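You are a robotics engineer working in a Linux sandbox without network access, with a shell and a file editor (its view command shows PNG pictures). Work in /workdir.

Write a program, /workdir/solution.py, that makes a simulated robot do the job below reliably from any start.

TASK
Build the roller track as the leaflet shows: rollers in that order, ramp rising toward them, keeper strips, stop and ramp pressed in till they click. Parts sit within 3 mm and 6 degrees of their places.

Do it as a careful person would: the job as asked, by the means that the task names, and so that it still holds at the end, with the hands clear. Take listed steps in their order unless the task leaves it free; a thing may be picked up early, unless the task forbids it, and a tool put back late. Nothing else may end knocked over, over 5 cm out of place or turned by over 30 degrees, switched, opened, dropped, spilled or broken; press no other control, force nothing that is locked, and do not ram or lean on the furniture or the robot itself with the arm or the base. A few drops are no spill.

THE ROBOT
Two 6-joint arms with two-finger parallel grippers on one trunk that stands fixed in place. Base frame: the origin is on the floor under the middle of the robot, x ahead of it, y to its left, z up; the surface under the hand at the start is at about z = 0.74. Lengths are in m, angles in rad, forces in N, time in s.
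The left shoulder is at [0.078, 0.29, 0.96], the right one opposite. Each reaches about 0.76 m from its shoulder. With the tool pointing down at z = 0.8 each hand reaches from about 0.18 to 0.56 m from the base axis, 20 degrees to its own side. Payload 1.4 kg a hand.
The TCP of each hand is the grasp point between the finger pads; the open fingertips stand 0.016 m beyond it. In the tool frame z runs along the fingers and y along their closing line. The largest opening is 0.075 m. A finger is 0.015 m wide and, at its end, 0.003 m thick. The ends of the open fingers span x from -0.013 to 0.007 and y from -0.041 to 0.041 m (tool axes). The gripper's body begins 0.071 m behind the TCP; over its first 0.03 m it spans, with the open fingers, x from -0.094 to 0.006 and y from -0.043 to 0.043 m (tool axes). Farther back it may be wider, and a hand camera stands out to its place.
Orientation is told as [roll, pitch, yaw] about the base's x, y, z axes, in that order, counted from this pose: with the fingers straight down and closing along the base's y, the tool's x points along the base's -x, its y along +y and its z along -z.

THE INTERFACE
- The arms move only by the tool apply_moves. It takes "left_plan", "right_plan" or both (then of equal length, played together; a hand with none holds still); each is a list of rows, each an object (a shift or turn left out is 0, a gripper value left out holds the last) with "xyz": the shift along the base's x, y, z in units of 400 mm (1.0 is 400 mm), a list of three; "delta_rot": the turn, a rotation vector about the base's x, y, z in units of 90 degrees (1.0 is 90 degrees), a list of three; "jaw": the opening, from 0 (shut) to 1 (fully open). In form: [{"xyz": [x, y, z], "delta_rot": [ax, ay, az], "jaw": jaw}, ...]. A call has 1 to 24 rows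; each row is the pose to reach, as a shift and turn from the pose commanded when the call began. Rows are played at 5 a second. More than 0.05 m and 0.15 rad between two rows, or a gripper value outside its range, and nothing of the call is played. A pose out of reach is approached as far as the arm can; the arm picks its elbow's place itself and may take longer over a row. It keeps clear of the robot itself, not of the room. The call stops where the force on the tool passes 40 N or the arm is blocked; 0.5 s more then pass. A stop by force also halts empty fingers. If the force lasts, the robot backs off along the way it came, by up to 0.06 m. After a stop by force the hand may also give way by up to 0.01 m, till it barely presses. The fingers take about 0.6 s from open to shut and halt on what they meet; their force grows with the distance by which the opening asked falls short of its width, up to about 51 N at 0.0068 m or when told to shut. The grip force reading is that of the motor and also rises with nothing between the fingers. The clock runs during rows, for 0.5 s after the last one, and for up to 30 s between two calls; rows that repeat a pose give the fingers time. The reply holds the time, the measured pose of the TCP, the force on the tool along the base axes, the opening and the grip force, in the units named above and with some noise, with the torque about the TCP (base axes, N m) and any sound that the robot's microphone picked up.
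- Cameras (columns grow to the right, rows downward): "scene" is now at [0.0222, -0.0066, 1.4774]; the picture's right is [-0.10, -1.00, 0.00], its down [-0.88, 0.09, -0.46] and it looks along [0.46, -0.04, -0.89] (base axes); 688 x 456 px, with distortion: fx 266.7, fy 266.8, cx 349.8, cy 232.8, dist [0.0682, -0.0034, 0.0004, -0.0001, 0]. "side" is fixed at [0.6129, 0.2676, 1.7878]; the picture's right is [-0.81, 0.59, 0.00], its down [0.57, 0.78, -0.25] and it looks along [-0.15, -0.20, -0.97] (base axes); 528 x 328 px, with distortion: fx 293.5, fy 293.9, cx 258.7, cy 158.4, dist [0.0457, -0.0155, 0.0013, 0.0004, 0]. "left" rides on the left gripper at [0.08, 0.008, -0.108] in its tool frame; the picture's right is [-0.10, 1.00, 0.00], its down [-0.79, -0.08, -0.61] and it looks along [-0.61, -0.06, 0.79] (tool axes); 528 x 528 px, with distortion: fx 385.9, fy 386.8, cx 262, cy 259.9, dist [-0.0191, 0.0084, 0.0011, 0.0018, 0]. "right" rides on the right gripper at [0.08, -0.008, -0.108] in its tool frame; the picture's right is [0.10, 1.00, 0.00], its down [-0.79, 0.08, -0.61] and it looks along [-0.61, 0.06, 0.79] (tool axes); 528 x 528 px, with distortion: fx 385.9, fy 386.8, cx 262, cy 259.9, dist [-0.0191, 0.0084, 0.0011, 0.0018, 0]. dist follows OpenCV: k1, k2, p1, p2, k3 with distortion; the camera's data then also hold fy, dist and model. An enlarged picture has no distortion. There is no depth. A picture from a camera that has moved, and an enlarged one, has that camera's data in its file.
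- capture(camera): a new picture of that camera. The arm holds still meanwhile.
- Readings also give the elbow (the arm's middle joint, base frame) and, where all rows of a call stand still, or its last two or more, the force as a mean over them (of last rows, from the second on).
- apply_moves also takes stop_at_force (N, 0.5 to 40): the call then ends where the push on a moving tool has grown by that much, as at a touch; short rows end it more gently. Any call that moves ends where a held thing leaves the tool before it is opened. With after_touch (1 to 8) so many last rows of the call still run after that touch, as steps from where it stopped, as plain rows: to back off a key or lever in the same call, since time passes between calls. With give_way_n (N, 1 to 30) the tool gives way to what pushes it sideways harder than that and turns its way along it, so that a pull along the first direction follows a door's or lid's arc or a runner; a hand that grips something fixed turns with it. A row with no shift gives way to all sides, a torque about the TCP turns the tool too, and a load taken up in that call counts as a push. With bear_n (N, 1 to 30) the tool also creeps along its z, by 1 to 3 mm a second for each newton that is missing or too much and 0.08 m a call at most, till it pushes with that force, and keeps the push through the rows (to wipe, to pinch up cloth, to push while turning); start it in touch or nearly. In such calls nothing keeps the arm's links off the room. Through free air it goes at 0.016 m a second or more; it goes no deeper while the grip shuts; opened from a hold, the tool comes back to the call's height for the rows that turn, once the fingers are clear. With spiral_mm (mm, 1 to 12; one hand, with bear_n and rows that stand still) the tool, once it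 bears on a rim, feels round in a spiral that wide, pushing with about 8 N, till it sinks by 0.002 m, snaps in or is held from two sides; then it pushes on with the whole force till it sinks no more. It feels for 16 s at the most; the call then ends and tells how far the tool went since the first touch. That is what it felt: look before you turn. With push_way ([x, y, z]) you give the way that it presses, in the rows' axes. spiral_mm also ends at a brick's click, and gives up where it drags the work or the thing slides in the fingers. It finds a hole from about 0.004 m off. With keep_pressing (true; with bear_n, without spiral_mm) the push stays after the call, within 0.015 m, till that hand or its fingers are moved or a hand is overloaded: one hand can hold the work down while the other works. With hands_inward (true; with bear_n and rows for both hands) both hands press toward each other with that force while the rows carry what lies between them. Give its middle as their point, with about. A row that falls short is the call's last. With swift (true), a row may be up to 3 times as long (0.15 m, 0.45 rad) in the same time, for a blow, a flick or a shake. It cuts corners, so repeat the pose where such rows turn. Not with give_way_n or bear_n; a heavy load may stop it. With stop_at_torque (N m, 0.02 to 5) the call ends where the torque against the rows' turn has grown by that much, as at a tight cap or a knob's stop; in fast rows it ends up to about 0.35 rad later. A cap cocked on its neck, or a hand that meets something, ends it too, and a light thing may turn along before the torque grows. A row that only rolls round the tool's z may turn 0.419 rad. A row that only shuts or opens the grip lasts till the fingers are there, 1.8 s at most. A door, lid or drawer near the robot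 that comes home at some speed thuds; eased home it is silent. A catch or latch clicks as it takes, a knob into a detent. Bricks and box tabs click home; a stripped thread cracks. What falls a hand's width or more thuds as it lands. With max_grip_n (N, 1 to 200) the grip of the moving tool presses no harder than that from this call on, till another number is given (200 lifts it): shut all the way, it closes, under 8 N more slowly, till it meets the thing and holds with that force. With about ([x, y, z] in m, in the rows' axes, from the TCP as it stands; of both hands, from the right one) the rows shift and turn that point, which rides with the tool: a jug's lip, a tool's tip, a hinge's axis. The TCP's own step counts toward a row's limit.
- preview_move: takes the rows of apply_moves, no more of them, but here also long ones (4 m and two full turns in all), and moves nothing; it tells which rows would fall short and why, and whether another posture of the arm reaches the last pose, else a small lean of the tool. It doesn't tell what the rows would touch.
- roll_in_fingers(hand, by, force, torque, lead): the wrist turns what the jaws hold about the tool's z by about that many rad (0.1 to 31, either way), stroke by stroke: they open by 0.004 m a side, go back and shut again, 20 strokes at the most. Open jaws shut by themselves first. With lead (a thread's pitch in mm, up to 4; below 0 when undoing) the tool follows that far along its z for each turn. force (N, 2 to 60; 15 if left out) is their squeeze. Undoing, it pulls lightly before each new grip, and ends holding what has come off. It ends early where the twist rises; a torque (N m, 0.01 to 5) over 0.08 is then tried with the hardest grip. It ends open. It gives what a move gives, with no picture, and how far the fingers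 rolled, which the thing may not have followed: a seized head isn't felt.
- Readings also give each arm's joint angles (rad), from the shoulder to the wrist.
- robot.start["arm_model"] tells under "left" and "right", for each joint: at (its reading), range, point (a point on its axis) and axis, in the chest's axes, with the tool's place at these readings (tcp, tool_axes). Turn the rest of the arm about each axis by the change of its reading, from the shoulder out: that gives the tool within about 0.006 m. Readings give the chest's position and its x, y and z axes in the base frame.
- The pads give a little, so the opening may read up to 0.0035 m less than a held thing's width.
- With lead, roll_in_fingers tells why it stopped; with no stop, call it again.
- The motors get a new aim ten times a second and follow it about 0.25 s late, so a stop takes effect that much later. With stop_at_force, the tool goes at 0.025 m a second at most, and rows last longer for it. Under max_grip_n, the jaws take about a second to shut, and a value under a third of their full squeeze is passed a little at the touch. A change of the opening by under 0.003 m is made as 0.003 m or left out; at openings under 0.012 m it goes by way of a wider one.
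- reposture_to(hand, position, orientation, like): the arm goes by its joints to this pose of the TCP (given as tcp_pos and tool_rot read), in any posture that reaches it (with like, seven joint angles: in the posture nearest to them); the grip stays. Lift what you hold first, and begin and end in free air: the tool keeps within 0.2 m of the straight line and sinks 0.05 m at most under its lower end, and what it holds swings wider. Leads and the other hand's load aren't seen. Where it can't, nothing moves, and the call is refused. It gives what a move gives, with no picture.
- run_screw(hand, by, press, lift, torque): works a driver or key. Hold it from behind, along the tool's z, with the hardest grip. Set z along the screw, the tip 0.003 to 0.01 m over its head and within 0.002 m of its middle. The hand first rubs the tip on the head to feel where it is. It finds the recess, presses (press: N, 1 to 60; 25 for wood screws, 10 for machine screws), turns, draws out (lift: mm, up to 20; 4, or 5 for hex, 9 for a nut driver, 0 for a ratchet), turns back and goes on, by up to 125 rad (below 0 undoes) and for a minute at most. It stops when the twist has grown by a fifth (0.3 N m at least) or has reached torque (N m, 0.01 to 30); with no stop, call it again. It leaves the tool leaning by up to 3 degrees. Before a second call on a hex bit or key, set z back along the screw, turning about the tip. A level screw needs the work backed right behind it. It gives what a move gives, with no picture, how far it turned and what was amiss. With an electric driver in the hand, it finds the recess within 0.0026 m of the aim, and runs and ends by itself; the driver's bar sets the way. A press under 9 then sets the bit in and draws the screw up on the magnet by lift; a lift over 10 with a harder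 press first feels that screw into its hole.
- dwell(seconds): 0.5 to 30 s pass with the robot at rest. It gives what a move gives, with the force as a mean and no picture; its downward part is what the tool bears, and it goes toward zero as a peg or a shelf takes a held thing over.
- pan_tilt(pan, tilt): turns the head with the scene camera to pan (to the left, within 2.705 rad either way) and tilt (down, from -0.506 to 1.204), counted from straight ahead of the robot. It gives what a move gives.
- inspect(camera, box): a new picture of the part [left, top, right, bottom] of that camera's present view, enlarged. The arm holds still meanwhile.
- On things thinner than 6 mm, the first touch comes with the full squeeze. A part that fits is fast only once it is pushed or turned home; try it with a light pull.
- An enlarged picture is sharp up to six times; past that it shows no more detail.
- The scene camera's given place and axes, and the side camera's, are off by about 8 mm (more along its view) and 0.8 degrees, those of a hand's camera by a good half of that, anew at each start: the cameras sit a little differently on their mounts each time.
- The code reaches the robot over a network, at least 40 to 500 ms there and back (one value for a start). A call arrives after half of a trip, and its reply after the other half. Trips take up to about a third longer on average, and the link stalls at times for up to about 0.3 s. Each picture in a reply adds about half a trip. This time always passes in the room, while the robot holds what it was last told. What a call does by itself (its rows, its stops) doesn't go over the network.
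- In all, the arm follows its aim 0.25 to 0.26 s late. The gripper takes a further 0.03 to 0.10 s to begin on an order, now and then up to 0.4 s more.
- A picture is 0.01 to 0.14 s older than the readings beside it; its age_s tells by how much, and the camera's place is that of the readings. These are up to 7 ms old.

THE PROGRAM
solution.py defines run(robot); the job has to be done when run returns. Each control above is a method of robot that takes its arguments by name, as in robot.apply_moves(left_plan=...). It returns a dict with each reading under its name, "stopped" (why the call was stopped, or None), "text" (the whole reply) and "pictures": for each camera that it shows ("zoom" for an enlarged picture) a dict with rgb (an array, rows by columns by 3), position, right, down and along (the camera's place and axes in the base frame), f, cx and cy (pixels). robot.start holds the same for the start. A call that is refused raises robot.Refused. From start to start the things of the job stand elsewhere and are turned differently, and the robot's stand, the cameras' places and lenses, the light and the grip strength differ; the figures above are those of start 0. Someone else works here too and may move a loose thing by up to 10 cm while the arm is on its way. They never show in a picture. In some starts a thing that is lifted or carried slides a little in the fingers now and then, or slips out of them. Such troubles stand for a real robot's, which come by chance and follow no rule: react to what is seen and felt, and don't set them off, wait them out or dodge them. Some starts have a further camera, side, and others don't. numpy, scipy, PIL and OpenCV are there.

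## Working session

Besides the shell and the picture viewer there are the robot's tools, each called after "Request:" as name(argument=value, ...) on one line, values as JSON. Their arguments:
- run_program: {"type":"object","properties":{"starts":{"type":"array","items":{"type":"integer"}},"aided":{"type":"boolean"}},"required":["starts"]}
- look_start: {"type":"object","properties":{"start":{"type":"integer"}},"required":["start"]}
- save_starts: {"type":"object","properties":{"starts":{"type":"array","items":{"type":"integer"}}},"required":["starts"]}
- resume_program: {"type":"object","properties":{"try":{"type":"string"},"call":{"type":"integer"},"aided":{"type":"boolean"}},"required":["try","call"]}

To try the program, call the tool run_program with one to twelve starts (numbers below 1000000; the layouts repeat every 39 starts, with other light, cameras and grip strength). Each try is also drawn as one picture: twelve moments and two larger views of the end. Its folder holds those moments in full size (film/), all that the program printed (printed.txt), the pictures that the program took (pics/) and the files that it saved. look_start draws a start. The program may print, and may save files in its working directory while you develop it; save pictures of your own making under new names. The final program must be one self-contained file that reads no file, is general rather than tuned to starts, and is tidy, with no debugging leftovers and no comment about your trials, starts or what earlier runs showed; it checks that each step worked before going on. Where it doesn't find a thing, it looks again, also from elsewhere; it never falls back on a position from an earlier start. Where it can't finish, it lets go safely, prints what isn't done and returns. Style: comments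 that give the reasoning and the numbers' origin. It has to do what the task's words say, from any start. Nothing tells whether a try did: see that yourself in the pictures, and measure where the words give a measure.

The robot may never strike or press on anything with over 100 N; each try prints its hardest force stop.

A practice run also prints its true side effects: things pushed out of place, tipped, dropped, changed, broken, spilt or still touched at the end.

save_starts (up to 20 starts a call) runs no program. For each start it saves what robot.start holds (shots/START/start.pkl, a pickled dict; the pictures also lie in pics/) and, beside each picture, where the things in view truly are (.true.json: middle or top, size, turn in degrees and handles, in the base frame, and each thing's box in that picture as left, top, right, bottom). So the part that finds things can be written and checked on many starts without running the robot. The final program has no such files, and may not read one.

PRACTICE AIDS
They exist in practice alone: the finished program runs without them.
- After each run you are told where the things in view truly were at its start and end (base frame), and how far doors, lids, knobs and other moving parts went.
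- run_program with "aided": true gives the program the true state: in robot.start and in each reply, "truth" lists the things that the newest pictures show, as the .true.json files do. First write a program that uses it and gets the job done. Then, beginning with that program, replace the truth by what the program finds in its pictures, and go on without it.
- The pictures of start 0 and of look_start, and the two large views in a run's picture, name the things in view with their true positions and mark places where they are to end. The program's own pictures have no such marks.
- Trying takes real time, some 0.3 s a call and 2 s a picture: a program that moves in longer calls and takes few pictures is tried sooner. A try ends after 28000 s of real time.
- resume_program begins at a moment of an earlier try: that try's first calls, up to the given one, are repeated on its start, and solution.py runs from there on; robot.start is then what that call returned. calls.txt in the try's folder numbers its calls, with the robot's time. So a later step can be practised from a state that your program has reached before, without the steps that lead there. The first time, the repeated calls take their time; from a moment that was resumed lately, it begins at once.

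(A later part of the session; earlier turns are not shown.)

```bash
cd /workdir; cat src/70_bench.py src/75_sight.py
```

```text
# ---------------------------------------------------------------- the bench as the robot knows it

# In the order of the search: strips may lie on other things, and the dark ramp is what is left over.
PARTS = sorted((kind for kind, _ in PLACES), key=lambda kind: kind is not KEEPER)


def tool_turn(yaw, out=0.0, lean=0.0):
    """Tool orientation by its yaw, its tilt away from the camera's side and its lean, in degrees."""
    return rot_z(yaw * DEG) @ rot_y(-out * DEG) @ rot_x(lean * DEG) @ DOWN


class Bench:
    def __init__(self, robot):
        self.link = Link(robot)
        self.arms = [Arm(self.link, hand) for hand in HANDS]
        self.tall = np.zeros(GRID, np.float32)
        self.fixtures, self.parts = [], []
        self.eye = self.area = self.mat = None  # the scene camera's pose; the free mat in its view and on the grid

    @property
    def things(self):
        """All that lies on the bench."""
        return self.fixtures + [p for p in self.parts if all(p is not arm.held for arm in self.arms)]

    @property
    def channel(self):
        return self.fixtures[0]

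    @property
    def seated(self):
        return [p for p in self.parts if p.seat is not None]

    @property
    def assembly(self):
        """The channel's shape with the parts that sit in it; they hide most of its own edges."""
        return compound([Thing(TRACK, np.eye(4))] + [Thing(p.kind, p.seat) for p in self.seated])

    def sitting(self, seat):
        return next((p for p in self.seated if apart(p.seat, seat)[0] < 0.01), None)

    def missing(self, parts):
        kinds = list(PARTS)
        for part in parts:
            kinds.remove(part.kind)
        return kinds

    def move_channel(self, T):
        self.channel.T = T
        for part in self.seated:
            part.T = T @ part.seat

    def other(self, arm):
        return self.arms[1 - self.arms.index(arm)]

    def terrain(self, *without):
        return Terrain(self.tall, [t for t in self.things if t not in without])

    def terrain_with(self, arm):
        """The terrain for the other hand, when this one holds a part in the middle."""
        hand = Thing(TRACK, arm.T)
        hand.shape = make_gripper(arm.gap)
        return Terrain(self.tall, self.things + [hand, arm.held])

    def resting_places(self, part, terrain):
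        """Where a part can be set down on its way: a roller in a free notch, others on free mat."""
        others = [t for t in self.things if t is not part]
        if part.kind.round:
            return [T @ twin for T in cradles([self.channel]) for twin in SPINS
                    if all(norm(t.middle - T[:3, 3]) > 0.03 for t in others if t.kind.round)]
        if part.kind is KEEPER:
            return []
        free = (terrain.maps[..., 0] < TABLE) & self.mat
        room = cv2.distanceTransform(free.astype(np.uint8), cv2.DIST_L2, 3)
        rows, cols = np.indices(GRID)
        places = []
        for x, y in ((0.33, 0.45), (0.33, 0.2), (0.3, 0), (0.33, -0.2), (0.33, -0.45)):
            r, c = cell(np.array([x, y]))
            merit = np.minimum(room, 70) - 0.25 * np.hypot(rows - r, cols - c)
            r, c = np.unravel_index(merit.argmax(), GRID)
            if room[r, c] > 40:
                places += [pose(rot_z(yaw), [VIEW_X[1] - r * MM, VIEW_Y[1] - c * MM, TABLE]) @ rest
                           for yaw in np.arange(0, 360, 45) * DEG for rest in part.kind.rests[:2]]
        return places

    def park(self, arm):
        """Out of the scene camera's view and of the other arm's way."""
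        side = SIDE[arm.hand]
        goal = pose(tool_turn(45 * side), [0.2, 0.52 * side, 1.0])
        if apart(arm.T, goal)[0] > 0.03:
            arm.travel(goal, self.terrain(), 0.03)
        if arm.adrift and not arm.held:
            with suppress(Trouble):  # the next approach finds the aim too, only less well
                arm.regain_aim()

    def overview(self):
        """The bench from above: the scene camera's whole view, and seven enlarged parts of it."""
        for arm in self.arms:
            self.park(arm)
        whole = self.link.picture("scene")
        pictures = [whole]
        half = 0.31 * whole.f[0] * np.array([1, whole.size[1] / whole.size[0]])
        for x, y in [(0.29, y) for y in (0.47, 0.16, -0.16, -0.47)] + [(0.63, y) for y in (0.38, 0, -0.38)]:
            u = np.clip(whole.pixels(np.array([x, y, TABLE])), half + 1, whole.size - half - 1)
            pictures.append(self.link.enlarged("scene", np.r_[u - half, u + half]))
        return top_view(pictures)

    def survey(self):
        """The first look. The head stays as it is afterward, so that all overviews agree."""
        for tilt in (1.0, 0.88, 1.12):
            self.link.call("pan_tilt", pan=0.0, tilt=tilt)
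            view = self.overview()
            self.area, cards = bench_area(view)
            self.fixtures = find_fixtures(view, self.area)
            note("survey", np.round([t.score for t in self.fixtures], 2))
            if len(self.fixtures) == 5:
                break
        if not self.fixtures or self.channel.kind is not TRACK:
            raise Trouble("the channel isn't to be seen")
        self.eye, self.mat = view.at, on_grid(view, self.area) > 0
        self.parts = find_parts(view, self.area, PARTS, self.fixtures)
        note(" parts", [(p.kind.name[:3], round(float(p.score), 2)) for p in self.parts])
        keep("view", view, items=[(t.kind.name, t.T) for t in self.things])
        self.tall = tall_things(view, self.area, cards, self.things)

    def review(self, search=True):
        """Finds channel and parts anew, and checks the seated ones. Tells whether the channel had moved."""
        view = self.overview()
        view.at = self.eye
        cards = bench_area(view)[1]
        T = find_channel_again(view, self.area, self.assembly, self.channel.T, self.fixtures[1:])
        if T is None:
            raise Trouble("the channel isn't to be seen")
        shifted = apart(T, self.channel.T)[0] > 0.003 or apart(T, self.channel.T)[1] > 0.8 * DEG
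        if shifted:
            self.move_channel(T)
        for part in self.seated:
            part.score = find_as_before(view, part, self.things)
            if part.score < 0.15 and not part.fast:
                part.seat = None
        sure = self.seated + [arm.held for arm in self.arms if arm.held]
        loose = [p for p in self.parts if p not in sure]
        self.parts = sure + find_parts(view, self.area, self.missing(sure), self.fixtures + self.seated, loose)
        note(" review", [(p.kind.name[:3] + "*" * (p.seat is not None) + "+" * (p not in loose + sure), round(float(p.score), 2)) for p in self.parts])
        keep("view", view, items=[(t.kind.name, t.T) for t in self.things])
        self.tall = tall_things(view, self.area, cards, self.things)
        if search and self.missing(self.parts):
            self.search()
            self.tall = tall_things(view, self.area, cards, self.things)
        return shifted

    def search(self):
        """Looks for the missing parts from near by, with the hands' cameras."""
        for arm in self.arms:
            for x, y, out in [(x, y, out) for x, out in ((0.26, 0), (0.42, 0), (0.6, 20)) for y in (0.45, 0.15)]:
                T = view_pose(arm, tool_turn(0, out), np.array([x, y * SIDE[arm.hand], TABLE]), 0.37, (262, 110))
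                if arm.held or not self.missing(self.parts) or arm.leeway(T) < 0.08:
                    continue
                arm.travel(T, self.terrain(), 0.03)
                view = top_view([arm.look(rows=200)])  # the fingers show below that row
                area = self.area & cv2.erode(view.rgb.any(2).astype(np.uint8), disc(9))
                found = find_parts(view, area, self.missing(self.parts), self.things)
                note(" search", arm.hand, x, y, [(p.kind.name[:3], round(float(p.score), 2)) for p in found])
                keep("search", view, items=[(t.kind.name, t.T) for t in found])
                self.parts += [p for p in found if p.score > 0.35]
            self.park(arm)

    def sight_poses(self, arm):
        """Views of the fixtures, with the wrist in all the ways that the work will need."""
        side = SIDE[arm.hand]
        ends = [apply(self.channel.T, [x, 0, 0.02]) for x in (-0.15, 0.15)]
        end, middle = max(ends, key=lambda p: p[1] * side), self.channel.middle
        rack, holder = [max((t.middle for t in self.fixtures if t.kind is kind), key=lambda p: p[1] * side, default=end)
                        for kind in (ROLLER_RACK, STRIP_HOLDER)]
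        for point, yaw, out, lean, distance in (
                (end, -20, 0, 0, 0.36), (end, 0, 20, 0, 0.27), (end, 40, 0, -15, 0.28), (rack, 80, 0, 0, 0.27),
                (rack, 0, -10, 15, 0.28), (end, -50, -15, 0, 0.29), (end, -90, 0, 0, 0.25), (holder, -90, 0, 25, 0.26),
                (middle, -80, 25, 10, 0.26), (middle, -40, 10, -20, 0.27), (middle, -10, 30, 0, 0.25),
                (end, 0, -10, 0, 0.25)):
            yield view_pose(arm, tool_turn(yaw * side, out, lean * side), point, distance)

    def calibrate(self):
        """Tells whether both hands saw enough."""
        calibration = Calibration(self.arms, self.fixtures)
        terrain, seen = self.terrain(), []
        for arm in self.arms:
            for gap in (0.02, FULL_GAP):
                arm.fingers(gap)
                calibration.see_fingers(arm)
            seen.append(0)
            for T in self.sight_poses(arm):
                T = moved(T, UP * max(0.0, terrain.shortfall(apply(T, hand_points(FULL_GAP))) + 0.055))
                if arm.leeway(T) > 0.08:
                    with suppress(Trouble):  # one view less does no harm
                        arm.travel(T, terrain, 0.055)
                        arm.settle(T, tries=1)
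                        seen[-1] += calibration.see_fixtures(arm, self.parts) > 0
            self.park(arm)
        return min(seen) >= 6


# ---------------------------------------------------------------- close looks with a hand's camera

def other_stances(part):
    """The other ways to lie that would cover about the same patch of mat."""
    kind, T = part.kind, part.T
    level = T[:3, np.argmin(np.abs(T[2, :3]))]
    frame = pose(rot_z(heading(level)), part.middle)
    P = apply(inv(frame) @ T, part.shape.hull)
    found = [T]
    for rest in kind.rests:
        for quarter in range(4):
            R = pose(rot_z(quarter * np.pi / 2)) @ rest
            S = frame @ shift(*(P.min(0) + P.max(0))[:2] / 2, P[:, 2].min()) @ R
            alike = np.abs(np.ptp(apply(R, part.shape.hull), axis=0) - np.ptp(P, axis=0))[:2].max() < 0.013
            if alike and all(apart(S, other @ twin)[1] > 30 * DEG for other in found for twin in kind.twins):
                found.append(S)
    return [] if kind.round else found[1:]


class Sight:
    """A picture of a hand's camera, and what can be measured in it."""

    def __init__(self, bench, arm):
        self.bench, self.arm, self.pic = bench, arm, arm.look()
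        self.tool = arm.T
        other = bench.other(arm)
        self.hands = [own_hand(arm), (make_gripper(other.gap), inv(self.pic.at) @ other.T, 3 * MM)]

    def hiders(self, *without):
        things = self.bench.things + [self.arm.held] * (self.arm.held is not None)
        return self.hands + hiders_in(self.pic, [t for t in things if t not in without])

    def fit(self, part, T, spread):
        """The part's pose near T, and how well that explains the picture."""
        hiders = self.hiders(part)
        fit = fit_shape(self.pic, part.shape, inv(self.pic.at) @ T, spread, hiders)
        # From near by the edges tell more than the colour, which the hand's shadow changes.
        score = fit.share * (0.3 + 0.7 * painted(self.pic, part.kind, fit.T, hiders)[0]) - 0.002 * fit.strain
        return self.pic.at @ fit.T, score * min(1.0, fit.seen / 150)

    def near(self, part, T, shifts, turns):
        """A fit whose leeway is given in mm and degrees; for a strip along it, across it and upward."""
        axes = rot_z(heading(T[:3, 0])) if part.kind is KEEPER else np.eye(3)
        return self.fit(part, T, play(part.kind, T, np.multiply(shifts, MM), np.multiply(turns, DEG), axes))

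    def loose(self, part):
        """Sets a lying part's pose right; tells whether it was found."""
        # Each fit with the lead that it needs over the plainest one.
        fits = [(self.near(part, T, (3, 3, 0.9), (1.5, 1.5, 3)), 0.04 * (T is not part.T))
                for T in [part.T] + other_stances(part)]
        if part.kind is KEEPER:  # slid along its length, it matches all but its ends
            fits.append((self.near(part, part.T, (25, 2, 0.9), (1.5, 0.7, 1.5)), 0.04))
        if max(score for (_, score), _ in fits) < 0.7:
            fits.append((self.near(part, part.T, (7, 7, 6), (8, 8, 8)), 0.1))
        (T, score), _ = max(fits, key=lambda f: f[0][1] - f[1])
        if part.kind is KEEPER and abs(T[2, 2]) < 0.5:  # its roll shows poorly, so the plain one is preferred
            roll = np.arcsin(KEEPER.rests[1][2, 2]) - np.arcsin(T[2, 2])
            flat = T @ pose(None, part.kind.middle) @ pose(rot_x(-roll * np.sign(T[2, 1]))) @ pose(None, -part.kind.middle)
            fits.append((self.near(part, flat, (3, 3, 0.9), (0.3, 0.7, 1.5)), -0.08))
            (T, score), _ = max(fits, key=lambda f: f[0][1] - f[1])
        note(" loose", part.kind.name, np.round([f[0][1] for f in fits], 2), mmdeg(T @ inv(part.T) @ pose(None, part.middle))[3:], np.round((apply(T, part.kind.middle) - part.middle) * 1e3, 1), "up %.1f" % (np.arcsin(T[2, 2]) / DEG))
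        keep("loose", self.pic, self.arm, items=[(part.kind.name, T)])
        if score > 0.4:
            part.T = T
        return score > 0.4

    def sits(self, part, seat):
        """Whether a part lies in its seat, the right way round; it may still stand a little proud."""
        there = Thing(part.kind, self.bench.channel.T @ (shift(*seat[:3, 3]) if part.kind.round else seat))
        fits = [self.near(part, T, (1.2, 1.2, 1), (1, 1, 0.7)) for T in [there.T] + other_stances(there)]
        note(" sits", part.kind.name, np.round([f[1] for f in fits], 2), mmdeg(inv(there.T) @ fits[0][0]))
        keep("sits", self.pic, self.arm, items=[(part.kind.name, fits[0][0])])
        return there.lies_at(fits[0][0]) and fits[0][1] > max(0.45, max(score for _, score in fits) - 0.06)

    def offered(self, part):
        """The same for a part in the other hand. Its distance is better known from the arms than from the picture."""
        T, score = self.fit(part, part.T, play(part.kind, part.T, [0.002, 0.002, 0.0005], 1.5 * DEG, self.tool[:3, :3]))
        note(" offered %.2f" % score, mmdeg(pose(self.tool[:3, :3].T) @ shift(*-part.middle) @ T @ inv(part.T) @ pose(self.tool[:3, :3], part.middle)))
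        keep("offered", self.pic, self.arm, items=[(part.kind.name, T)])
        if score > 0.3:
            part.T = T
        return score > 0.3

    def held(self):
        """Measures how the part sits in the fingers. It can slide and swing between the pads, not leave their plane."""
        arm, part, best = self.arm, self.arm.held, (0.0, None)
        slid = arm.grip @ inv(arm.meant)
        flat = pose(rot_y(log_rot(slid[:3, :3])[1]), slid[:3, 3] * [1, 0, 1]) @ arm.meant
        pivot = apply(self.tool, [0, 0, 0.01])
        for k, (grip, shifts, turns) in enumerate(((flat, [1.5, 0.15, 1], [0.2, 2, 0.2]), (flat, [8, 0.2, 4], [0.3, 10, 0.3]),
                                                   (arm.grip, [4, 2, 4], [10, 8, 8]))):
            T = self.tool @ grip
            spread = play(part.kind, T, np.multiply(shifts, MM), np.multiply(turns, DEG), self.tool[:3, :3], pivot)
            if part.kind is KEEPER and abs(grip[1, 1]) < 0.7:  # held by its edges, a strip can also roll
                spread = np.c_[spread, play(part.kind, T, 0, 4 * DEG, T[:3, :3], pivot)[:, 3]]
            seen, score = self.fit(part, T, spread)
            best = max(best, (score - 0.04 * k, seen), key=lambda f: f[0])
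            if k and best[0] > 0.6:
                break
        note(" held", "%.2f" % best[0], "gap %.1f" % (arm.gap * 1e3), best[1] is not None and mmdeg(shift(0, 0, -0.01) @ inv(self.tool) @ best[1] @ inv(arm.grip) @ shift(0, 0, 0.01)))
        keep("held", self.pic, self.arm, items=[(part.kind.name, best[1] if best[1] is not None else T)])
        if best[0] > 0.3:
            arm.grip = inv(self.tool) @ best[1]
        part.T = self.tool @ arm.grip
        return best[0] > 0.3

    def channel(self, seat):
        """Where a seat in the channel lies as this arm sees it, or None; the channel's pose follows."""
        channel = self.bench.channel
        T = channel.T
        spread = play(TRACK, T, [0.002, 0.002, 0.001], np.array([0.3, 0.3, 0.5]) * DEG, pivot=(T @ seat)[:3, 3])
        fit = fit_shape(self.pic, self.bench.assembly, inv(self.pic.at) @ T, spread, self.hiders(channel, *self.bench.seated))
        T, score = self.pic.at @ fit.T, fit.share - 0.002 * fit.strain
        note(" channel", "%.2f" % score, mmdeg(inv(channel.T @ shift(*seat[:3, 3])) @ T @ shift(*seat[:3, 3])))
        LOG[-1].setdefault("items", []).append(("channel", T))
        if score < 0.5:
            return None
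        R, p = rot_z(heading(T[:3, 0])), (T @ seat)[:3, 3]
        self.bench.move_channel(pose(R, [*(p - R @ seat[:3, 3])[:2], TABLE]))
        return T @ seat
```

```bash
cd /workdir; cat src/80_work.py
```

```text
# ---------------------------------------------------------------- taking, passing and putting parts

SEARCH = [(0, 0, 0)] * 4 + [(x, y, 0) for x, y in ((0, 1), (0, -1), (1, 0), (-1, 0), (1, 1), (-1, -1), (0, 2), (0, -2))]


def clear_of(terrain, T, points):
    """The tool's pose straight above T in which these points of it are clear of everything."""
    return moved(T, UP * max(0.0, terrain.shortfall(apply(T, points))))


class Handler:
    def __init__(self, bench):
        self.bench, self.arms = bench, bench.arms
        self.trying = None  # the arm at work, and the pose that it is to take

    def close_on(self, arm, part, grasps, i):
        arm.fingers(0.0)
        note(" gap %.1f of %.1f force %.0f" % (arm.gap * 1e3, grasps.width[i] * 1e3, arm.read("finger_force")))
        # The pads give by up to 3.5 mm.
        if not grasps.width[i] - 0.005 < arm.gap < grasps.span[i] + 0.003:
            raise Trouble(f"the fingers missed the {part.kind.name}")
        # The pads turn and centre the part; in their plane it stays where they found it.
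        off = (inv(arm.T) @ part.T @ grasps.at[i])[:3, 3] * [1, 0, 1]
        arm.held, arm.width = part, grasps.width[i]
        arm.grip = arm.meant = shift(*off) @ inv(grasps.held[i])

    def check_hold(self, arm):
        sight = Sight(self.bench, arm)
        if arm.gap < arm.width - 0.005 or not sight.held():
            raise Trouble(f"the {arm.held.kind.name} slipped")
        return sight

    def look_over(self, plan, trust):
        """Brings a hand over the part and finds its exact pose; gives that arm and the best grasp.
        With trust, a part that is found in its seat needs neither."""
        bench, part, g = self.bench, plan.part, plan.grasps
        for _ in range(3):
            cost, arm, i = plan.first_step()
            if arm is None:
                raise Trouble(f"no way to take the {part.kind.name}")
            T = part.T @ g.at[i]
            self.trying = arm, T
            note("pick", part.kind.name, arm.hand, "cost %.1f" % cost, np.round(part.middle, 3), describe(part.kind, i))
            bench.park(bench.other(arm))
            hover = moved(clear_of(bench.terrain(), T, hand_points(FULL_GAP)), 0.012 * UP)
            # Wide open fingers hide least of the part, but near the robot's body there is no room for them.
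            gap = FULL_GAP if arm.leeway(hover) > 0.1 else min(g.span[i] + SPARE, FULL_GAP)
            arm.travel(moved(hover, RUN_UP * UP), bench.terrain(), jaw=gap)
            arm.settle(hover, tries=1)
            sight = Sight(bench, arm)
            if trust and norm(apply(bench.channel.T @ plan.seat, part.kind.middle) - part.middle) < 0.02:
                if sight.channel(plan.seat) is not None and sight.sits(part, plan.seat):
                    return None, None
            if not sight.loose(part):
                raise Trouble(f"the {part.kind.name} is not where it was")
            far, turn = apart(T, part.T @ g.at[i])
            if far < 0.007 and turn < 8 * DEG:
                return arm, i
        raise Trouble(f"the pictures of the {part.kind.name} disagree")

    def pick(self, arm, part, g, i):
        # Where there is room the fingers open wider, since one that comes down on a part's edge tips it.
        T, spans = part.T @ g.at[i], g.span[i] + np.arange(0, 0.013, 0.004)
        costs = np.maximum.accumulate(hand_costs(arm, self.bench.terrain(part), np.array([T] * len(spans)), spans))
        gap = min(spans[np.argmin(costs - 100 * spans)] + SPARE, FULL_GAP)
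        start = clear_of(self.bench.terrain(), T, hand_points(gap))
        arm.fingers(gap)
        arm.settle(start)
        # A lying strip's edges are 4 and 5 mm high; only a touch gets the fingertips surely that low.
        arm.glide(start, moved(T, -0.008 * UP) if part.kind is KEEPER and abs(part.T[2, 2]) < 0.5 else T)
        note(" down", np.round((arm.T - T)[:3, 3] * 1e3, 1), arm.read("ft_force"), "open %.0f" % (gap * 1e3))
        if (arm.T - T)[2, 3] > 0.0055:
            raise Trouble(f"the fingers met something beside the {part.kind.name}")
        self.close_on(arm, part, g, i)
        arm.nudge(0.05 * UP, 6)
        self.check_hold(arm)

    def drag(self, part):
        """Pulls a part that no hand can take, with the shut fingertips pressed on it."""
        bench = self.bench
        arm, T, pull, end = Dragging(bench, part).best()
        self.trying = arm, T
        note("drag", part.kind.name, arm.hand, np.round(T[:3, 3], 3), np.round(T[:3, 2], 2), np.round(pull, 3))
        bench.park(bench.other(arm))
        above = moved(clear_of(bench.terrain(), T, hand_points(0)), 0.005 * UP)
        arm.travel(moved(above, RUN_UP * UP), bench.terrain(), jaw=0.0)
        arm.settle(above, tries=2)
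        was = part.T
        if not Sight(bench, arm).loose(part):
            raise Trouble(f"the {part.kind.name} is not where it was")
        T = moved(T, apply(part.T @ inv(was), T[:3, 3]) - T[:3, 3])
        # An aim 14 mm too low presses with about 4 N; the hand then trails its aim by 10 mm.
        pressed = moved(T, -0.014 * UP)
        done = moved(pressed, pull + 0.01 * unit(pull))
        arm.glide(above, pressed)
        arm.glide(pressed, done, 0.004)
        arm.glide(done, moved(T, pull + 0.04 * UP))
        part.T, part.trail = end, part.trail + [was]
        bench.review()

    def hand_over(self, giver, T, grasps, i):
        bench, part, taker = self.bench, giver.held, self.bench.other(giver)
        note("to", taker.hand, describe(part.kind, i))
        bench.park(taker)
        self.trying = giver, T @ inv(giver.grip)
        giver.travel(T @ inv(giver.grip), bench.terrain())
        giver.settle(T @ inv(giver.grip), tries=1)
        self.check_hold(giver)
        at, gap = part.T @ grasps.at[i], min(grasps.width[i] + 3 * SPARE, FULL_GAP)
        back = -at[:3, 2]
        self.trying = taker, at
        taker.travel(moved(at, 0.12 * back), bench.terrain_with(giver), jaw=gap)
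        taker.retreat = back
        taker.settle(moved(at, 0.04 * back), back=back, tries=1)
        self.check_hold(giver)
        if not Sight(bench, taker).offered(part):
            raise Trouble(f"the {part.kind.name} doesn't show to the other hand")
        at = part.T @ grasps.at[i]
        start = moved(at, 0.022 * back)
        taker.settle(start, back=back)
        taker.glide(start, at)
        note(" in", np.round((taker.T - at)[:3, 3] * 1e3, 1))
        self.close_on(taker, part, grasps, i)
        taker.retreat = None
        giver.fingers(min(giver.width + 2 * SPARE, FULL_GAP))
        giver.held = None
        giver.nudge(-0.11 * giver.T[:3, 2], 6)
        bench.park(giver)
        self.check_hold(taker)
        return taker

    def line_up(self, arm, goal, seat):
        """Holds the part just above its goal and gives that goal as a picture shows it, with the part."""
        for _ in range(3):
            T = goal @ inv(arm.grip)
            self.trying = arm, T
            points = np.vstack([hand_points(arm.gap), apply(arm.grip, arm.held.kind.skin)])
            above = clear_of(self.bench.terrain(), T, points)
            if apart(arm.T, above)[0] > 0.05:
                arm.travel(moved(above, RUN_UP * UP), self.bench.terrain())
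            arm.settle(above, tries=2)
            sight = self.check_hold(arm)
            if seat is not None:
                goal = sight.channel(seat)
                if goal is None:
                    raise Trouble("the channel is not where it was")
            far, turn = apart(T, goal @ inv(arm.grip))
            if far < 0.003 and turn < 2 * DEG:
                break
        return goal, (above - T)[2, 3]

    def let_go(self, arm, spare=SPARE):
        part = arm.held
        part.T = arm.T @ arm.grip
        arm.fingers(arm.width + spare)
        arm.held = None
        arm.nudge(0.04 * UP, 6)

    def sink(self, arm, T, rim, deep, lift):
        """Lowers the part toward T in short stages; gives how far above T it got stuck (0: it is deep enough)."""
        levels = list(np.arange(rim - 0.006, 0.002, -0.007)) + [0.0, -0.005]
        arm.approach(moved(T, levels[0] * UP), run=lift + 0.012 - levels[0])
        for level, lower in zip(levels, levels[1:] + [None]):
            high = (arm.T - T)[2, 3]
            note("   sink %.0f" % (level * 1e3), np.round((arm.T - T)[:3, 3] * 1e3, 1), arm.read("ft_force"))
            if level == levels[0] and norm((arm.T - T)[:2, 3]) > 0.0025:  # the approach went astray
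                return max(high, level)
            if high < 0.0025 or level <= 0 and high < deep:
                return 0.0
            # Friction alone leaves the hand up to 7 mm short of its aim.
            if high - level > 0.009 or lower is None:
                return high
            arm.glide(moved(T, level * UP), moved(T, lower * UP), 0.004)

    def insert(self, arm, seat):
        """Puts the part into its seat. The fits leave 0.4 mm a side, and the hand lands that far off by
        chance; so a part that comes down on a rim is lifted and brought again, a little beside."""
        part, fit = arm.held, FITS[arm.held.shape]
        outward = np.array([0, np.sign(seat[1, 3]), 0]) * fit.outward
        for attempt, beside in enumerate(SEARCH):
            aim = moved(seat, outward + np.multiply(beside, fit.search) + fit.drop * UP)
            if attempt % 3 == 0:
                goal, lift = self.line_up(arm, self.bench.channel.T @ aim, aim)
                channel = goal @ inv(aim)
            T = channel @ aim @ inv(arm.grip)
            stuck = self.sink(arm, T, fit.rim - fit.drop, fit.deep - fit.drop, lift)
            if not stuck:
                break
            arm.learn(moved(T, stuck * UP))
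            arm.glide(moved(T, (stuck - 0.009) * UP), moved(T, lift * UP))
        else:
            raise Trouble(f"the {part.kind.name} doesn't go in")
        note("inserted", attempt)
        self.let_go(arm, SPARE * 0.6)
        part.T = self.bench.channel.T @ (shift(*seat[:3, 3]) if part.kind.round else seat)
        arm.fingers(max(arm.gap, 0.04))
        sight = Sight(self.bench, arm)
        if not sight.sits(part, seat):
            sight.loose(part)
            raise Trouble(f"the {part.kind.name} is not in its seat")

    def set_down(self, arm, goal):
        goal, lift = self.line_up(arm, goal, None)
        self.sink(arm, goal @ inv(arm.grip), 0.006, 0.0, lift)
        self.let_go(arm)

    def put_away(self, arm):
        """Sets what the hand holds on the mat, however it is held."""
        terrain = self.bench.terrain()
        points = np.vstack([hand_points(arm.gap)[::4], apply(arm.grip, arm.held.kind.skin[::5])])
        tools = np.array([pose(R, (x, y, TABLE - (points @ R[2]).min())) for yaw in range(0, 360, 45)
                          for R in [tool_turn(yaw)] for x in np.arange(0.24, 0.58, 0.03) for y in np.arange(-0.6, 0.6, 0.03)])
        P = carried(tools, points)
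        blocked = (terrain.room(P) < len(MARGINS)) | ~self.bench.mat[cell(P)] & (P[..., 2] < TABLE + 0.04)
        costs = reach_costs(arm, tools, arm.gap + SPARE) + blocked.sum(1) + 10 * np.abs(tools[:, 0, 3] - 0.35)
        T = tools[costs.argmin()]
        note("put away", arm.held.kind.name, np.round(T[:3, 3], 3), "%.1f" % costs.min())
        arm.travel(moved(T, 0.04 * UP), terrain)
        arm.approach(moved(T, 0.015 * UP))
        arm.glide(moved(T, 0.015 * UP), T, 0.004, may_stop=True)
        self.let_go(arm)

    def press(self, part, along, limit):
        """Presses on a part, `along` off its middle, with the shut fingertips till it snaps or the force
        reads the limit. Tells whether it snapped, and how far above its seat it stayed."""
        bench, on = self.bench, shift(along, 0, 0) @ tool_on(FITS[part.shape].top * UP, Y, -UP)
        turns = np.array([pose(rot_z(yaw)) for yaw in np.arange(4) * np.pi / 2])
        costs = np.array([hand_costs(arm, bench.terrain(part), part.T @ on @ turns, np.zeros(4), 0) for arm in self.arms])
        k, i = np.unravel_index(costs.argmin(), costs.shape)
        arm, T = self.trying = self.arms[k], part.T @ on @ turns[i]
        note("press", part.kind.name, arm.hand, "%.1f" % costs.min())
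        bench.park(bench.other(arm))
        arm.travel(moved(T, (0.016 + RUN_UP) * UP), bench.terrain(), jaw=0.0)
        arm.settle(moved(T, 0.016 * UP), tries=1)
        seat = Sight(bench, arm).channel(part.seat)
        if seat is None:
            raise Trouble("the channel is not where it was")
        T = seat @ on @ turns[i]
        at = above = moved(T, 0.016 * UP)
        arm.settle(above)
        snaps, depth, force = bench.link.snaps, 0.01, 0.0
        while bench.link.snaps == snaps and depth < 0.13 and force < limit and not arm.adrift:
            at, was = moved(T, -depth * UP), at
            arm.glide(was, at, 0.005, may_stop=True)
            force = norm(arm.read("ft_force"))
            note("   press %.0f" % (depth * 1e3), np.round((arm.T - T)[:3, 3] * 1e3, 1), arm.read("ft_force"))
            depth += np.clip((limit + 1 - force) * depth / max(force, 5) / 2, 0.003, 0.012)
        # The arm eases off slowly: the channel is light, and a hand that springs back drags it along.
        arm.glide(arm.T if arm.adrift else at, moved(T, 0.003 * UP), 0.004)
        high = (arm.T - T)[2, 3]
        arm.glide(moved(T, 0.003 * UP), moved(above, 0.02 * UP))
        return bench.link.snaps > snaps, high

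    def move(self, plan, trust):
        """Takes a part a stage toward its seat, and tells whether it is there."""
        bench, part = self.bench, plan.part
        arm = next((arm for arm in self.arms if arm.held is part), None)
        if arm is None:
            arm, i = self.look_over(plan, trust)
            if arm is None:
                return True
            self.pick(arm, part, plan.grasps, i)
        for _ in range(4):
            what, T, i = plan.next_stop(arm)
            if what is None:
                break
            if what == "air":
                arm = self.hand_over(arm, T, plan.grasps, i)
                continue
            if what == "goal" or part.kind.round:
                self.insert(arm, moved(inv(bench.channel.T) @ T, -FITS[part.shape].drop * UP))
            else:
                self.set_down(arm, T)
            return what == "goal"
        self.put_away(arm)
        raise Trouble(f"no way on for the {part.kind.name}")

    def get_clear(self):
        """After a trouble: the hands go up and away, and keep only what they still surely hold."""
        if self.trying:
            self.trying[0].shunned.append(self.trying[1])
        for arm in sorted(self.arms, key=lambda arm: arm.retreat is None):
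            if arm.held and arm.gap < arm.width - 0.005:
                arm.held = None
            if arm.retreat is not None:
                arm.held, back, arm.retreat = None, arm.retreat, None
                arm.fingers(FULL_GAP)
                arm.nudge(0.1 * back, 6, may_stop=True)
                self.bench.park(arm)
            elif arm.T[2, 3] < TABLE + 0.1:
                if not arm.held:
                    arm.fingers(arm.gap + SPARE, may_stop=True)
                arm.nudge(0.05 * UP, 6, may_stop=True)
```

```bash
cd /workdir; cat src/90_job.py src/40_things.py; cat dev/sum.sh dev/ctx.sh dev/dbg.py dev/x_run.py
```

```text
# ---------------------------------------------------------------- the job

MOST_STAGES, MOST_TROUBLES = 80, 30  # a smooth job takes about 20 stages


class Job:
    def __init__(self, robot):
        self.bench = Bench(robot)
        self.handler = Handler(self.bench)
        self.doubted = []  # seats in which a part would not go home
        self.jolted = []  # parts that were home when one was heard to pop out
        self.failures = {}  # by part

    def undone(self, places=PLACES):
        sitting = [self.bench.sitting(seat) for _, seat in places]
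        return [place for place, part in zip(places, sitting) if not (part and (part.fast or part.kind.round))]

    def prepare(self):
        """The fixtures are the yardstick for the arms, so none may move while they are measured."""
        for _ in range(3):
            self.bench.survey()
            if self.bench.calibrate() and not self.bench.review():
                return
        raise Trouble("the hands' cameras don't make out the bench")

    def choices(self, places):
        """Shares the parts out among the places; gives the pairs of part and seat in the order to try them."""
        bench, ranked = self.bench, []
        for kind in dict.fromkeys(kind for kind, _ in places):
            # A seated roller may have to move on, to free the only notch that another one can be brought to.
            parts = [p for p in bench.parts if p.kind is kind and (p.seat is None or kind.round)]
            seats = [seat for k, seat in places if k is kind and (kind.round or not bench.sitting(seat))]
            if not parts or not seats:
                continue
            costs = rough_costs(bench, kind, parts, seats)
            costs += 5 * (costs > 0) * np.array([[p.seat is not None] for p in parts])
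            for i, j in zip(*linear_sum_assignment(costs)):
                part, seat, cost = parts[i], seats[j], costs[i, j]
                others = [p for p in bench.parts if p is not part and p in bench.things]
                if bench.sitting(seat) is part:
                    continue
                # Rollers that need a free notch on their way go first. Of the strips, the standing ones
                # are in the way of the others, and so is one that lies on another.
                rank = -cost if kind.round else cost - 30 * part.T[2, 2] - 1000 * (part.middle[2] - TABLE)
                rank += 20 * self.failures.get(part, 0) - 500 * (cost == 0) - 1000 * (part not in bench.things)
                place = apply(bench.channel.T @ seat, kind.middle)
                ranked.append((rank + 200 * any(norm(p.middle - place) < 0.02 for p in others), part, seat))
        if not ranked:
            raise Trouble("a part is missing")
        return [choice[1:] for choice in sorted(ranked, key=lambda choice: choice[0])]

    def press_home(self, part):
        """One that doesn't snap is pressed harder and at other spots. If it lies low and still stays
        silent, it was home before."""
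        spots = (0, 0.052, -0.052) if part.kind is KEEPER else (0, 0)
        heights = []
        for along, limit in zip(spots, (33, 37, 37)):
            part.fast, high = self.handler.press(part, along, limit)
            heights.append(high)
            note("pressed", part.fast, "%.1f" % (high * 1e3), truth(part.kind.name.split()[-1], part.middle))
            if part.fast:
                return
        part.fast = max(heights) < 0.004 and (part in self.jolted or any(seat is part.seat for seat in self.doubted))
        if not part.fast:
            self.doubted.append(part.seat)
            part.seat = None
            raise Trouble(f"the {part.kind.name} doesn't click")

    def stage(self, places):
        """One stage of work on these places."""
        bench = self.bench
        for arm in bench.arms:
            if arm.held and (self.failures.get(arm.held, 0) % 3 == 2 or all(arm.held.kind is not kind for kind, _ in places)):
                self.handler.put_away(arm)
                bench.review()
        for _, seat in self.undone(places):
            if bench.sitting(seat) and not any(arm.held for arm in bench.arms):
                return self.press_home(bench.sitting(seat))
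        choices = self.choices(places)
        plans = (Plan(bench, part, seat) for part, seat in choices)
        plan = next((plan for plan in plans if plan.part not in bench.things or plan.first_step()[1]), None)
        part, seat = (plan.part, plan.seat) if plan else choices[0]
        part.seat, snaps = None, bench.link.snaps
        try:
            if plan is None:
                return self.handler.drag(part)
            there = self.handler.move(plan, all(seat is not other for other in self.doubted))
        except Trouble:
            self.failures[part] = self.failures.get(part, 0) + 1
            raise
        if there:
            part.seat, part.fast = seat, bench.link.snaps > snaps and not part.kind.round
            bench.move_channel(bench.channel.T)
            note("SEATED", part.kind.name, "t %.0f" % bench.link.last["time_s"], truth(part.kind.name.split()[-1], part.middle), truth("channel"))

    def work(self):
        troubles, upset = 0, False
        for _ in range(MOST_STAGES):
            try:
                if upset:
                    self.handler.get_clear()
                    self.bench.review()
                    upset = False
                if self.bench.link.popped:
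                    self.jolted += [part for part in self.bench.seated if part.fast]
                    for part in self.jolted:
                        part.fast = False
                    self.bench.link.popped = False
                    self.bench.review()
                places = next((step for step in STEPS if self.undone(step)), None)
                if places is None:
                    return
                self.handler.trying = None
                self.stage(places)
                if not self.undone(places):  # a look at the whole before the next step
                    self.bench.review()
                    checkpoint(self.bench, "step%d" % [s is places for s in STEPS].index(True))
            except Trouble as trouble:
                note("TROUBLE", trouble)
                troubles, upset = troubles + 1, True
                if troubles > MOST_TROUBLES:
                    raise

    def leave(self):
        """Hands empty and clear of the work."""
        with suppress(Trouble):
            if any(arm.held or arm.T[2, 3] < TABLE + 0.1 for arm in self.bench.arms):
                self.handler.get_clear()
        for arm in self.bench.arms:
            with suppress(Trouble):
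                if arm.held:
                    self.handler.put_away(arm)
                self.bench.park(arm)


def run(robot):
    job = Job(robot)
    try:
        job.prepare()
        checkpoint(job.bench, "cal")
        job.work()
    except Trouble as trouble:
        print("Gave up:", trouble)
    finally:
        job.leave()
    undone = job.undone()
    print("Not done: " + ", ".join(kind.name for kind, _ in undone) if undone else "The roller track is built.")

# ---------------------------------------------------------------- the things on the bench

def resting(shape, down):
    """Pose of a shape that lies on the plane z = 0 with its direction `down` downward, centred."""
    down = unit(down)
    axis = np.cross(down, -UP)
    R = rot(unit(axis) * np.arccos(-down[2])) if norm(axis) > 1e-6 else rot_x(np.pi * (down[2] > 0))
    P = shape.hull @ R.T
    return pose(R, -np.r_[(P.min(0) + P.max(0))[:2] / 2, P[:, 2].min()])


class Kind:
    """downs: the directions in the part's frame that can point down when it rests.
    twins: the turns that leave it looking the same."""

    def __init__(self, name, shape, paints, downs=((0, 0, -1),), twins=(np.eye(4),)):
        self.name, self.shape, self.paints, self.twins = name, shape, paints, twins
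        self.rests = [resting(shape, d) for d in downs]
        self.middle = (shape.hull.min(0) + shape.hull.max(0)) / 2
        self.skin = shape.skin(0.003)
        self.round = shape is ROLLER


HALF_TURN = pose(rot_z(np.pi))
EITHER_WAY = (np.eye(4), HALF_TURN)
SPINS = [way @ pose(rot_y(a * DEG)) for way in EITHER_WAY for a in range(-40, 41, 10)]
ROLLERS = {paints[0]: Kind(paints[0] + " roller", ROLLER, paints, twins=SPINS)
           for paints in (["blue"], ["red"], ["white", "shaded white"])}
# A lying strip rests on its head's side and its web's edge: 4 mm over 30 mm.
KEEPER = Kind("keeper strip", STRIP, ["orange"], [(0, 0, -1), (0, -30, -4), (0, 0, 1)], EITHER_WAY)
CARTON_STOP = Kind("stop", STOP, ["yellow", "black"], [(0, 0, -1), (1, 0, 0.03), (0, 1, -0.1), (0, 0, 1)], EITHER_WAY)
ENTRY_RAMP = Kind("ramp", RAMP, ["black"], [(0, 0, -1), (-1, 0, 0), (1, 0, 0), (0, 1, 0), (0, -1, 0), (11.3, 0, 29.2)])
TRACK = Kind("channel", CHANNEL, ["white"])
ROLLER_RACK = Kind("rack", RACK, ["black"])
STRIP_HOLDER = Kind("holder", HOLDER, ["black"])


class Thing:
    """A thing and its pose in the base frame. seat: its place in the channel's frame, once there.
    fast: it has been pressed home."""

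    def __init__(self, kind, T, score=0.0):
        self.kind, self.shape, self.T, self.score = kind, kind.shape, T, score
        self.seat, self.fast = None, False
        self.trail = []  # the poses that it was dragged from

    @property
    def middle(self):
        return apply(self.T, self.kind.middle)

    def lies_at(self, T):
        """Whether it has that pose, as far as one picture can tell."""
        if self.kind.round:
            return norm(self.middle - T[:3, 3]) < 0.004 and norm(np.cross(self.T[:3, 1], T[:3, 1])) < 6 * DEG
        return (norm(self.middle - apply(T, self.kind.middle)) < 0.006
                and min(apart(self.T, T @ twin)[1] for twin in self.kind.twins) < 8 * DEG)


def notch(colour, k):
    return ROLLERS[colour], shift(NOTCHES[k] * MM, 0, 25 * MM)


# The leaflet's steps: the kinds of parts with their seats. The notches count from the stop's end.
STEPS = [[notch("blue", 7), notch("red", 1), notch("red", 4)],
         [notch("white", k) for k in (0, 2, 3, 5, 6)],
         [(KEEPER, shift(x * MM, y * MM, 3 * MM)) for x in (-103, 103) for y in (-28, 28)],
         [(CARTON_STOP, shift(-225 * MM, 0, 3 * MM))],
         [(ENTRY_RAMP, shift(222 * MM, 0, 3 * MM))]]
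PLACES = sum(STEPS, [])


def hiders_in(pic, things, margin=0.5 * MM):
    back = inv(pic.at)
    return [(t.shape, back @ t.T, margin) for t in things]


def painted(pic, kind, T, hiders):
    """The share of what shows of a part at T (camera's frame) that has its colour, and how much shows."""
    P = kind.skin[::3]
    eye = inv(T)[:3, 3]
    C = apply(T, P[~kind.shape.hides(P, eye, -0.3 * MM)])
    count = len(C)
    C = C[(C[:, 2] > 0.03) & pic.inside(pic.project(C), 1)]
    for other, at, margin in hiders:
        back = inv(at)
        C = C[~other.hides(apply(back, C), back[:3, 3], margin + 0.5 * MM)]
    if len(C) < 8:
        return 0.0, 0.0
    u = pic.project(C)
    u = np.round(u + unit(pic.project(apply(T, kind.middle)) - u) * 1.5).astype(int).clip(0, pic.size - 1)
    hit = np.any([pic.paint(p)[u[:, 1], u[:, 0]] for p in kind.paints], axis=0)
    return float(hit.mean()), len(C) / count


def play(kind, T, shift_sd, turn_sd, axes=np.eye(3), pivot=None):
    """Spread for a part at T that may be off along and about `axes`, turning about its middle or the pivot."""
    frame = pose(T[:3, :3].T @ axes, kind.middle if pivot is None else apply(inv(T), pivot))
    spread = adjoint(frame) * np.r_[np.broadcast_to(shift_sd, 3), np.broadcast_to(turn_sd, 3)]
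    if kind.round:
        spread[4] = 0  # a roller's spin doesn't show
    return spread


def silhouette(pic, shape, T, canvas, value=1):
    """Paint a shape at T (base frame) into a canvas of the picture's size."""
    for V in shape.corners:
        u = np.round(pic.pixels(apply(T, V)) * 8).astype(np.int32)
        cv2.fillConvexPoly(canvas, cv2.convexHull(u), value, shift=3)
    return canvas


def cradles(things):
    """The poses in which racks and channel can hold a roller."""
    seats = {ROLLER_RACK: RACK_SEATS, TRACK: [(x, 0, 25) for x in NOTCHES]}
    return [t.T @ shift(*np.multiply(p, MM)) for t in things for p in seats.get(t.kind, ())]


def grounded(kind, T, eye, others):
    """One picture tells little of distance: slide the part along the line of sight to the
    lowest place where it lies on the mat or on the other things."""
    middle = apply(T, kind.middle)
    ray = (eye - middle) / (eye - middle)[2]
    if kind.round:
        for seat in cradles(others):
            if norm(middle + ray * (seat[2, 3] - middle[2]) - seat[:3, 3]) < 0.006:
                return seat
    if kind is KEEPER and T[2, 2] > 0.97:
        for slot in [t.T @ pose(rot_z(np.pi / 2), (x * MM, 0, 4 * MM))
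                     for t in others if t.kind is STRIP_HOLDER for x in HOLDER_SLOTS]:
            along, across, _ = apply(inv(slot), T[:3, 3] + ray * (slot[2, 3] - T[2, 3]))
            if abs(across) < 0.004 and abs(along) < 0.035 and abs(T[:3, 0] @ slot[:3, 1]) < 0.05:
                return slot @ shift(along, 0, 0)
    P = apply(T, kind.skin)
    lifts = TABLE - P[:, 2].min() + np.arange(0, 0.045, 0.001)
    P = P[::2] + lifts[:, None, None] * ray
    depth = np.zeros(len(lifts))
    for t in others:
        Q = apply(inv(t.T), P)
        near = np.all((Q > t.shape.hull.min(0)) & (Q < t.shape.hull.max(0)), axis=2)
        gaps = np.zeros(near.shape)
        gaps[near] = t.shape.gap(Q[near])
        depth = np.maximum(depth, -gaps.min(1))
    # An overlap of 1 mm is within the error of the poses.
    return moved(T, ray * lifts[np.argmin(lifts + 15 * np.maximum(depth - MM, 0) + 2 * depth)])
#!/bin/bash
# sum.sh dir : compact story
grep -E "^(TROUBLE|SEATED|pressed|CHECKPOINT|pick|drag|inserted|put away|to |Trace|[A-Za-z]*Error)|>>" $1/notes.txt | grep -v "heard: snap" | sed -e 's/ \[(\[.*//; s/keeper //; s/ lean0//; s/  */ /g; s/\[ /[/g; s/CHECKPOINT/CP/' | grep -v "^inserted 0" | cut -c1-${2:-130} | uniq -c | sed -e 's/^ *1 //'
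#!/bin/bash
# ctx.sh dir pattern before [after] [nth]
n=$(grep -nE "$2" $1/notes.txt | sed -n "${5:-1}p" | cut -d: -f1); sed -n "$((n-$3)),$((n+${4:-0}))p" $1/notes.txt | sed -e 's/  */ /g; s/\[ /[/g' | cut -c1-${W:-190}
import pickle,traceback,time
np.set_printoptions(precision=4,suppress=True,linewidth=200)
LOG=[]; NOTES=[]; HOOK={}; CNT=[None]
KINDS={k.name:k for k in list(ROLLERS.values())+[KEEPER,CARTON_STOP,ENTRY_RAMP,TRACK,ROLLER_RACK,STRIP_HOLDER]}
def note(*a):
    NOTES.append(' '.join(str(x) for x in a)); open('notes.txt','a').write(NOTES[-1]+'\n')
def keep(tag,pic,arm=None,**k):
    if tag not in('cal',): note('   #%d'%len(LOG),tag,'call',CNT[0] and CNT[0].n)
    LOG.append(dict(tag=tag,rgb=cv2.imencode('.png',pic.rgb)[1],f=pic.f,c=pic.c,dist=pic.dist,at=pic.at,gap=arm and arm.gap,mount=arm and arm.mount,state=state(),hand=arm and arm.hand,truth=CNT[0] and CNT[0].truth,**k))
def dump(**k): pickle.dump(dict(log=LOG,**k),open('log.pkl','wb'))
def mmdeg(T): return np.round(log_pose(T)*([1e3]*3+[1/DEG]*3),1)
def describe(k,i):
    g=GRASPS[k.shape]; H=g.held[i]; A=g.at[i]
    return 'w%.0f tip%s dir%s lean%.0f'%(g.width[i]*1e3,np.round(apply(H,[0,0,TIP])*1e3).astype(int),np.round(H[:3,2],2),apart(A,H)[1]/DEG)
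class Counter:
    def __init__(s,robot,n=0): s.r=robot; s.n=n; s.start=robot.start; s.Refused=robot.Refused; s.truth=None; CNT[0]=s
    def __getattr__(s,name):
        def f(**k):
            s.n+=1; r=getattr(s.r,name)(**k); s.truth=r.get('truth',s.truth)
            extra=[l for l in r.get('text','').split('\n') if name not in('capture','inspect') and not l.startswith(('time_s','left_','right_','chest','head ')) and l.strip()]
            extra=[l for l in extra if not l.startswith(('Played','truth')) and 'joints allow' not in l and not l.startswith('stops so far')]
            if extra: note('   >>',s.n,name,' | '.join(extra)[:300])
            return r
        return f
def checkpoint(b,tag):
    b.link.call('dwell',seconds=0.5); n=CNT[0].n
    pk=lambda t:(t.kind.name,t.T,t.score,{k:v for k,v in t.__dict__.items() if k not in('kind','shape','T','score')})
    S=dict(n=n,arms=[dict({k:v for k,v in a.__dict__.items() if k not in('link','held')},held=b.parts.index(a.held) if a.held else None) for a in b.arms],
           fixtures=[pk(t) for t in b.fixtures],parts=[pk(t) for t in b.parts],rest={k:v for k,v in b.__dict__.items() if k not in('link','arms','fixtures','parts')})
    import gzip; pickle.dump(S,gzip.open('cp_%s.pkl'%tag,'wb',1)); note('CHECKPOINT',tag,'call',n,'t',b.link.last['time_s'])
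def restore(robot,f):
    import gzip; S=pickle.load(gzip.open(f,'rb')); b=Bench(Counter(robot,S['n'])); b.__dict__.update(S['rest'])
    def un(t): x=Thing(KINDS[t[0]],t[1],t[2]); x.__dict__.update(t[3]); return x
    b.fixtures=[un(t) for t in S['fixtures']]; b.parts=[un(t) for t in S['parts']]
    for a,d in zip(b.arms,S['arms']): a.__dict__.update(d); a.lag=LAG.copy(); a.held=None if d['held'] is None else b.parts[d['held']]
    return b
def truth(name,near=None):
    T=[t for t in CNT[0].truth or [] if name in t['name']]
    if near is not None and T: T=[min(T,key=lambda t:norm(np.subtract(t['centre'],near)))]
    return [(t['centre'],t['yaw'],t['tilt']) for t in T]
_init=Bench.__init__
def _bi(b,robot): _init(b,robot); HOOK['b']=b
Bench.__init__=_bi
def state():
    b=HOOK.get('b')
    return b and dict(fixtures=[(t.kind.name,t.T) for t in b.fixtures],parts=[(t.kind.name,t.T,t.seat) for t in b.parts],
        arms=[dict(T=a.T,gap=a.gap,mount=a.mount,held=b.parts.index(a.held) if a.held in b.parts else None,grip=a.grip,meant=a.meant,width=a.width) for a in b.arms])
_run=run
def run(robot):
    t0=time.time(); c=Counter(robot)
    try: _run(c)
    except Exception: note(traceback.format_exc()); print('CRASH')
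    finally: print('troubles',sum(n.startswith('TROUBLE') for n in NOTES),'real %.0f cpu %.0f'%(time.time()-t0,time.process_time())); dump()
```

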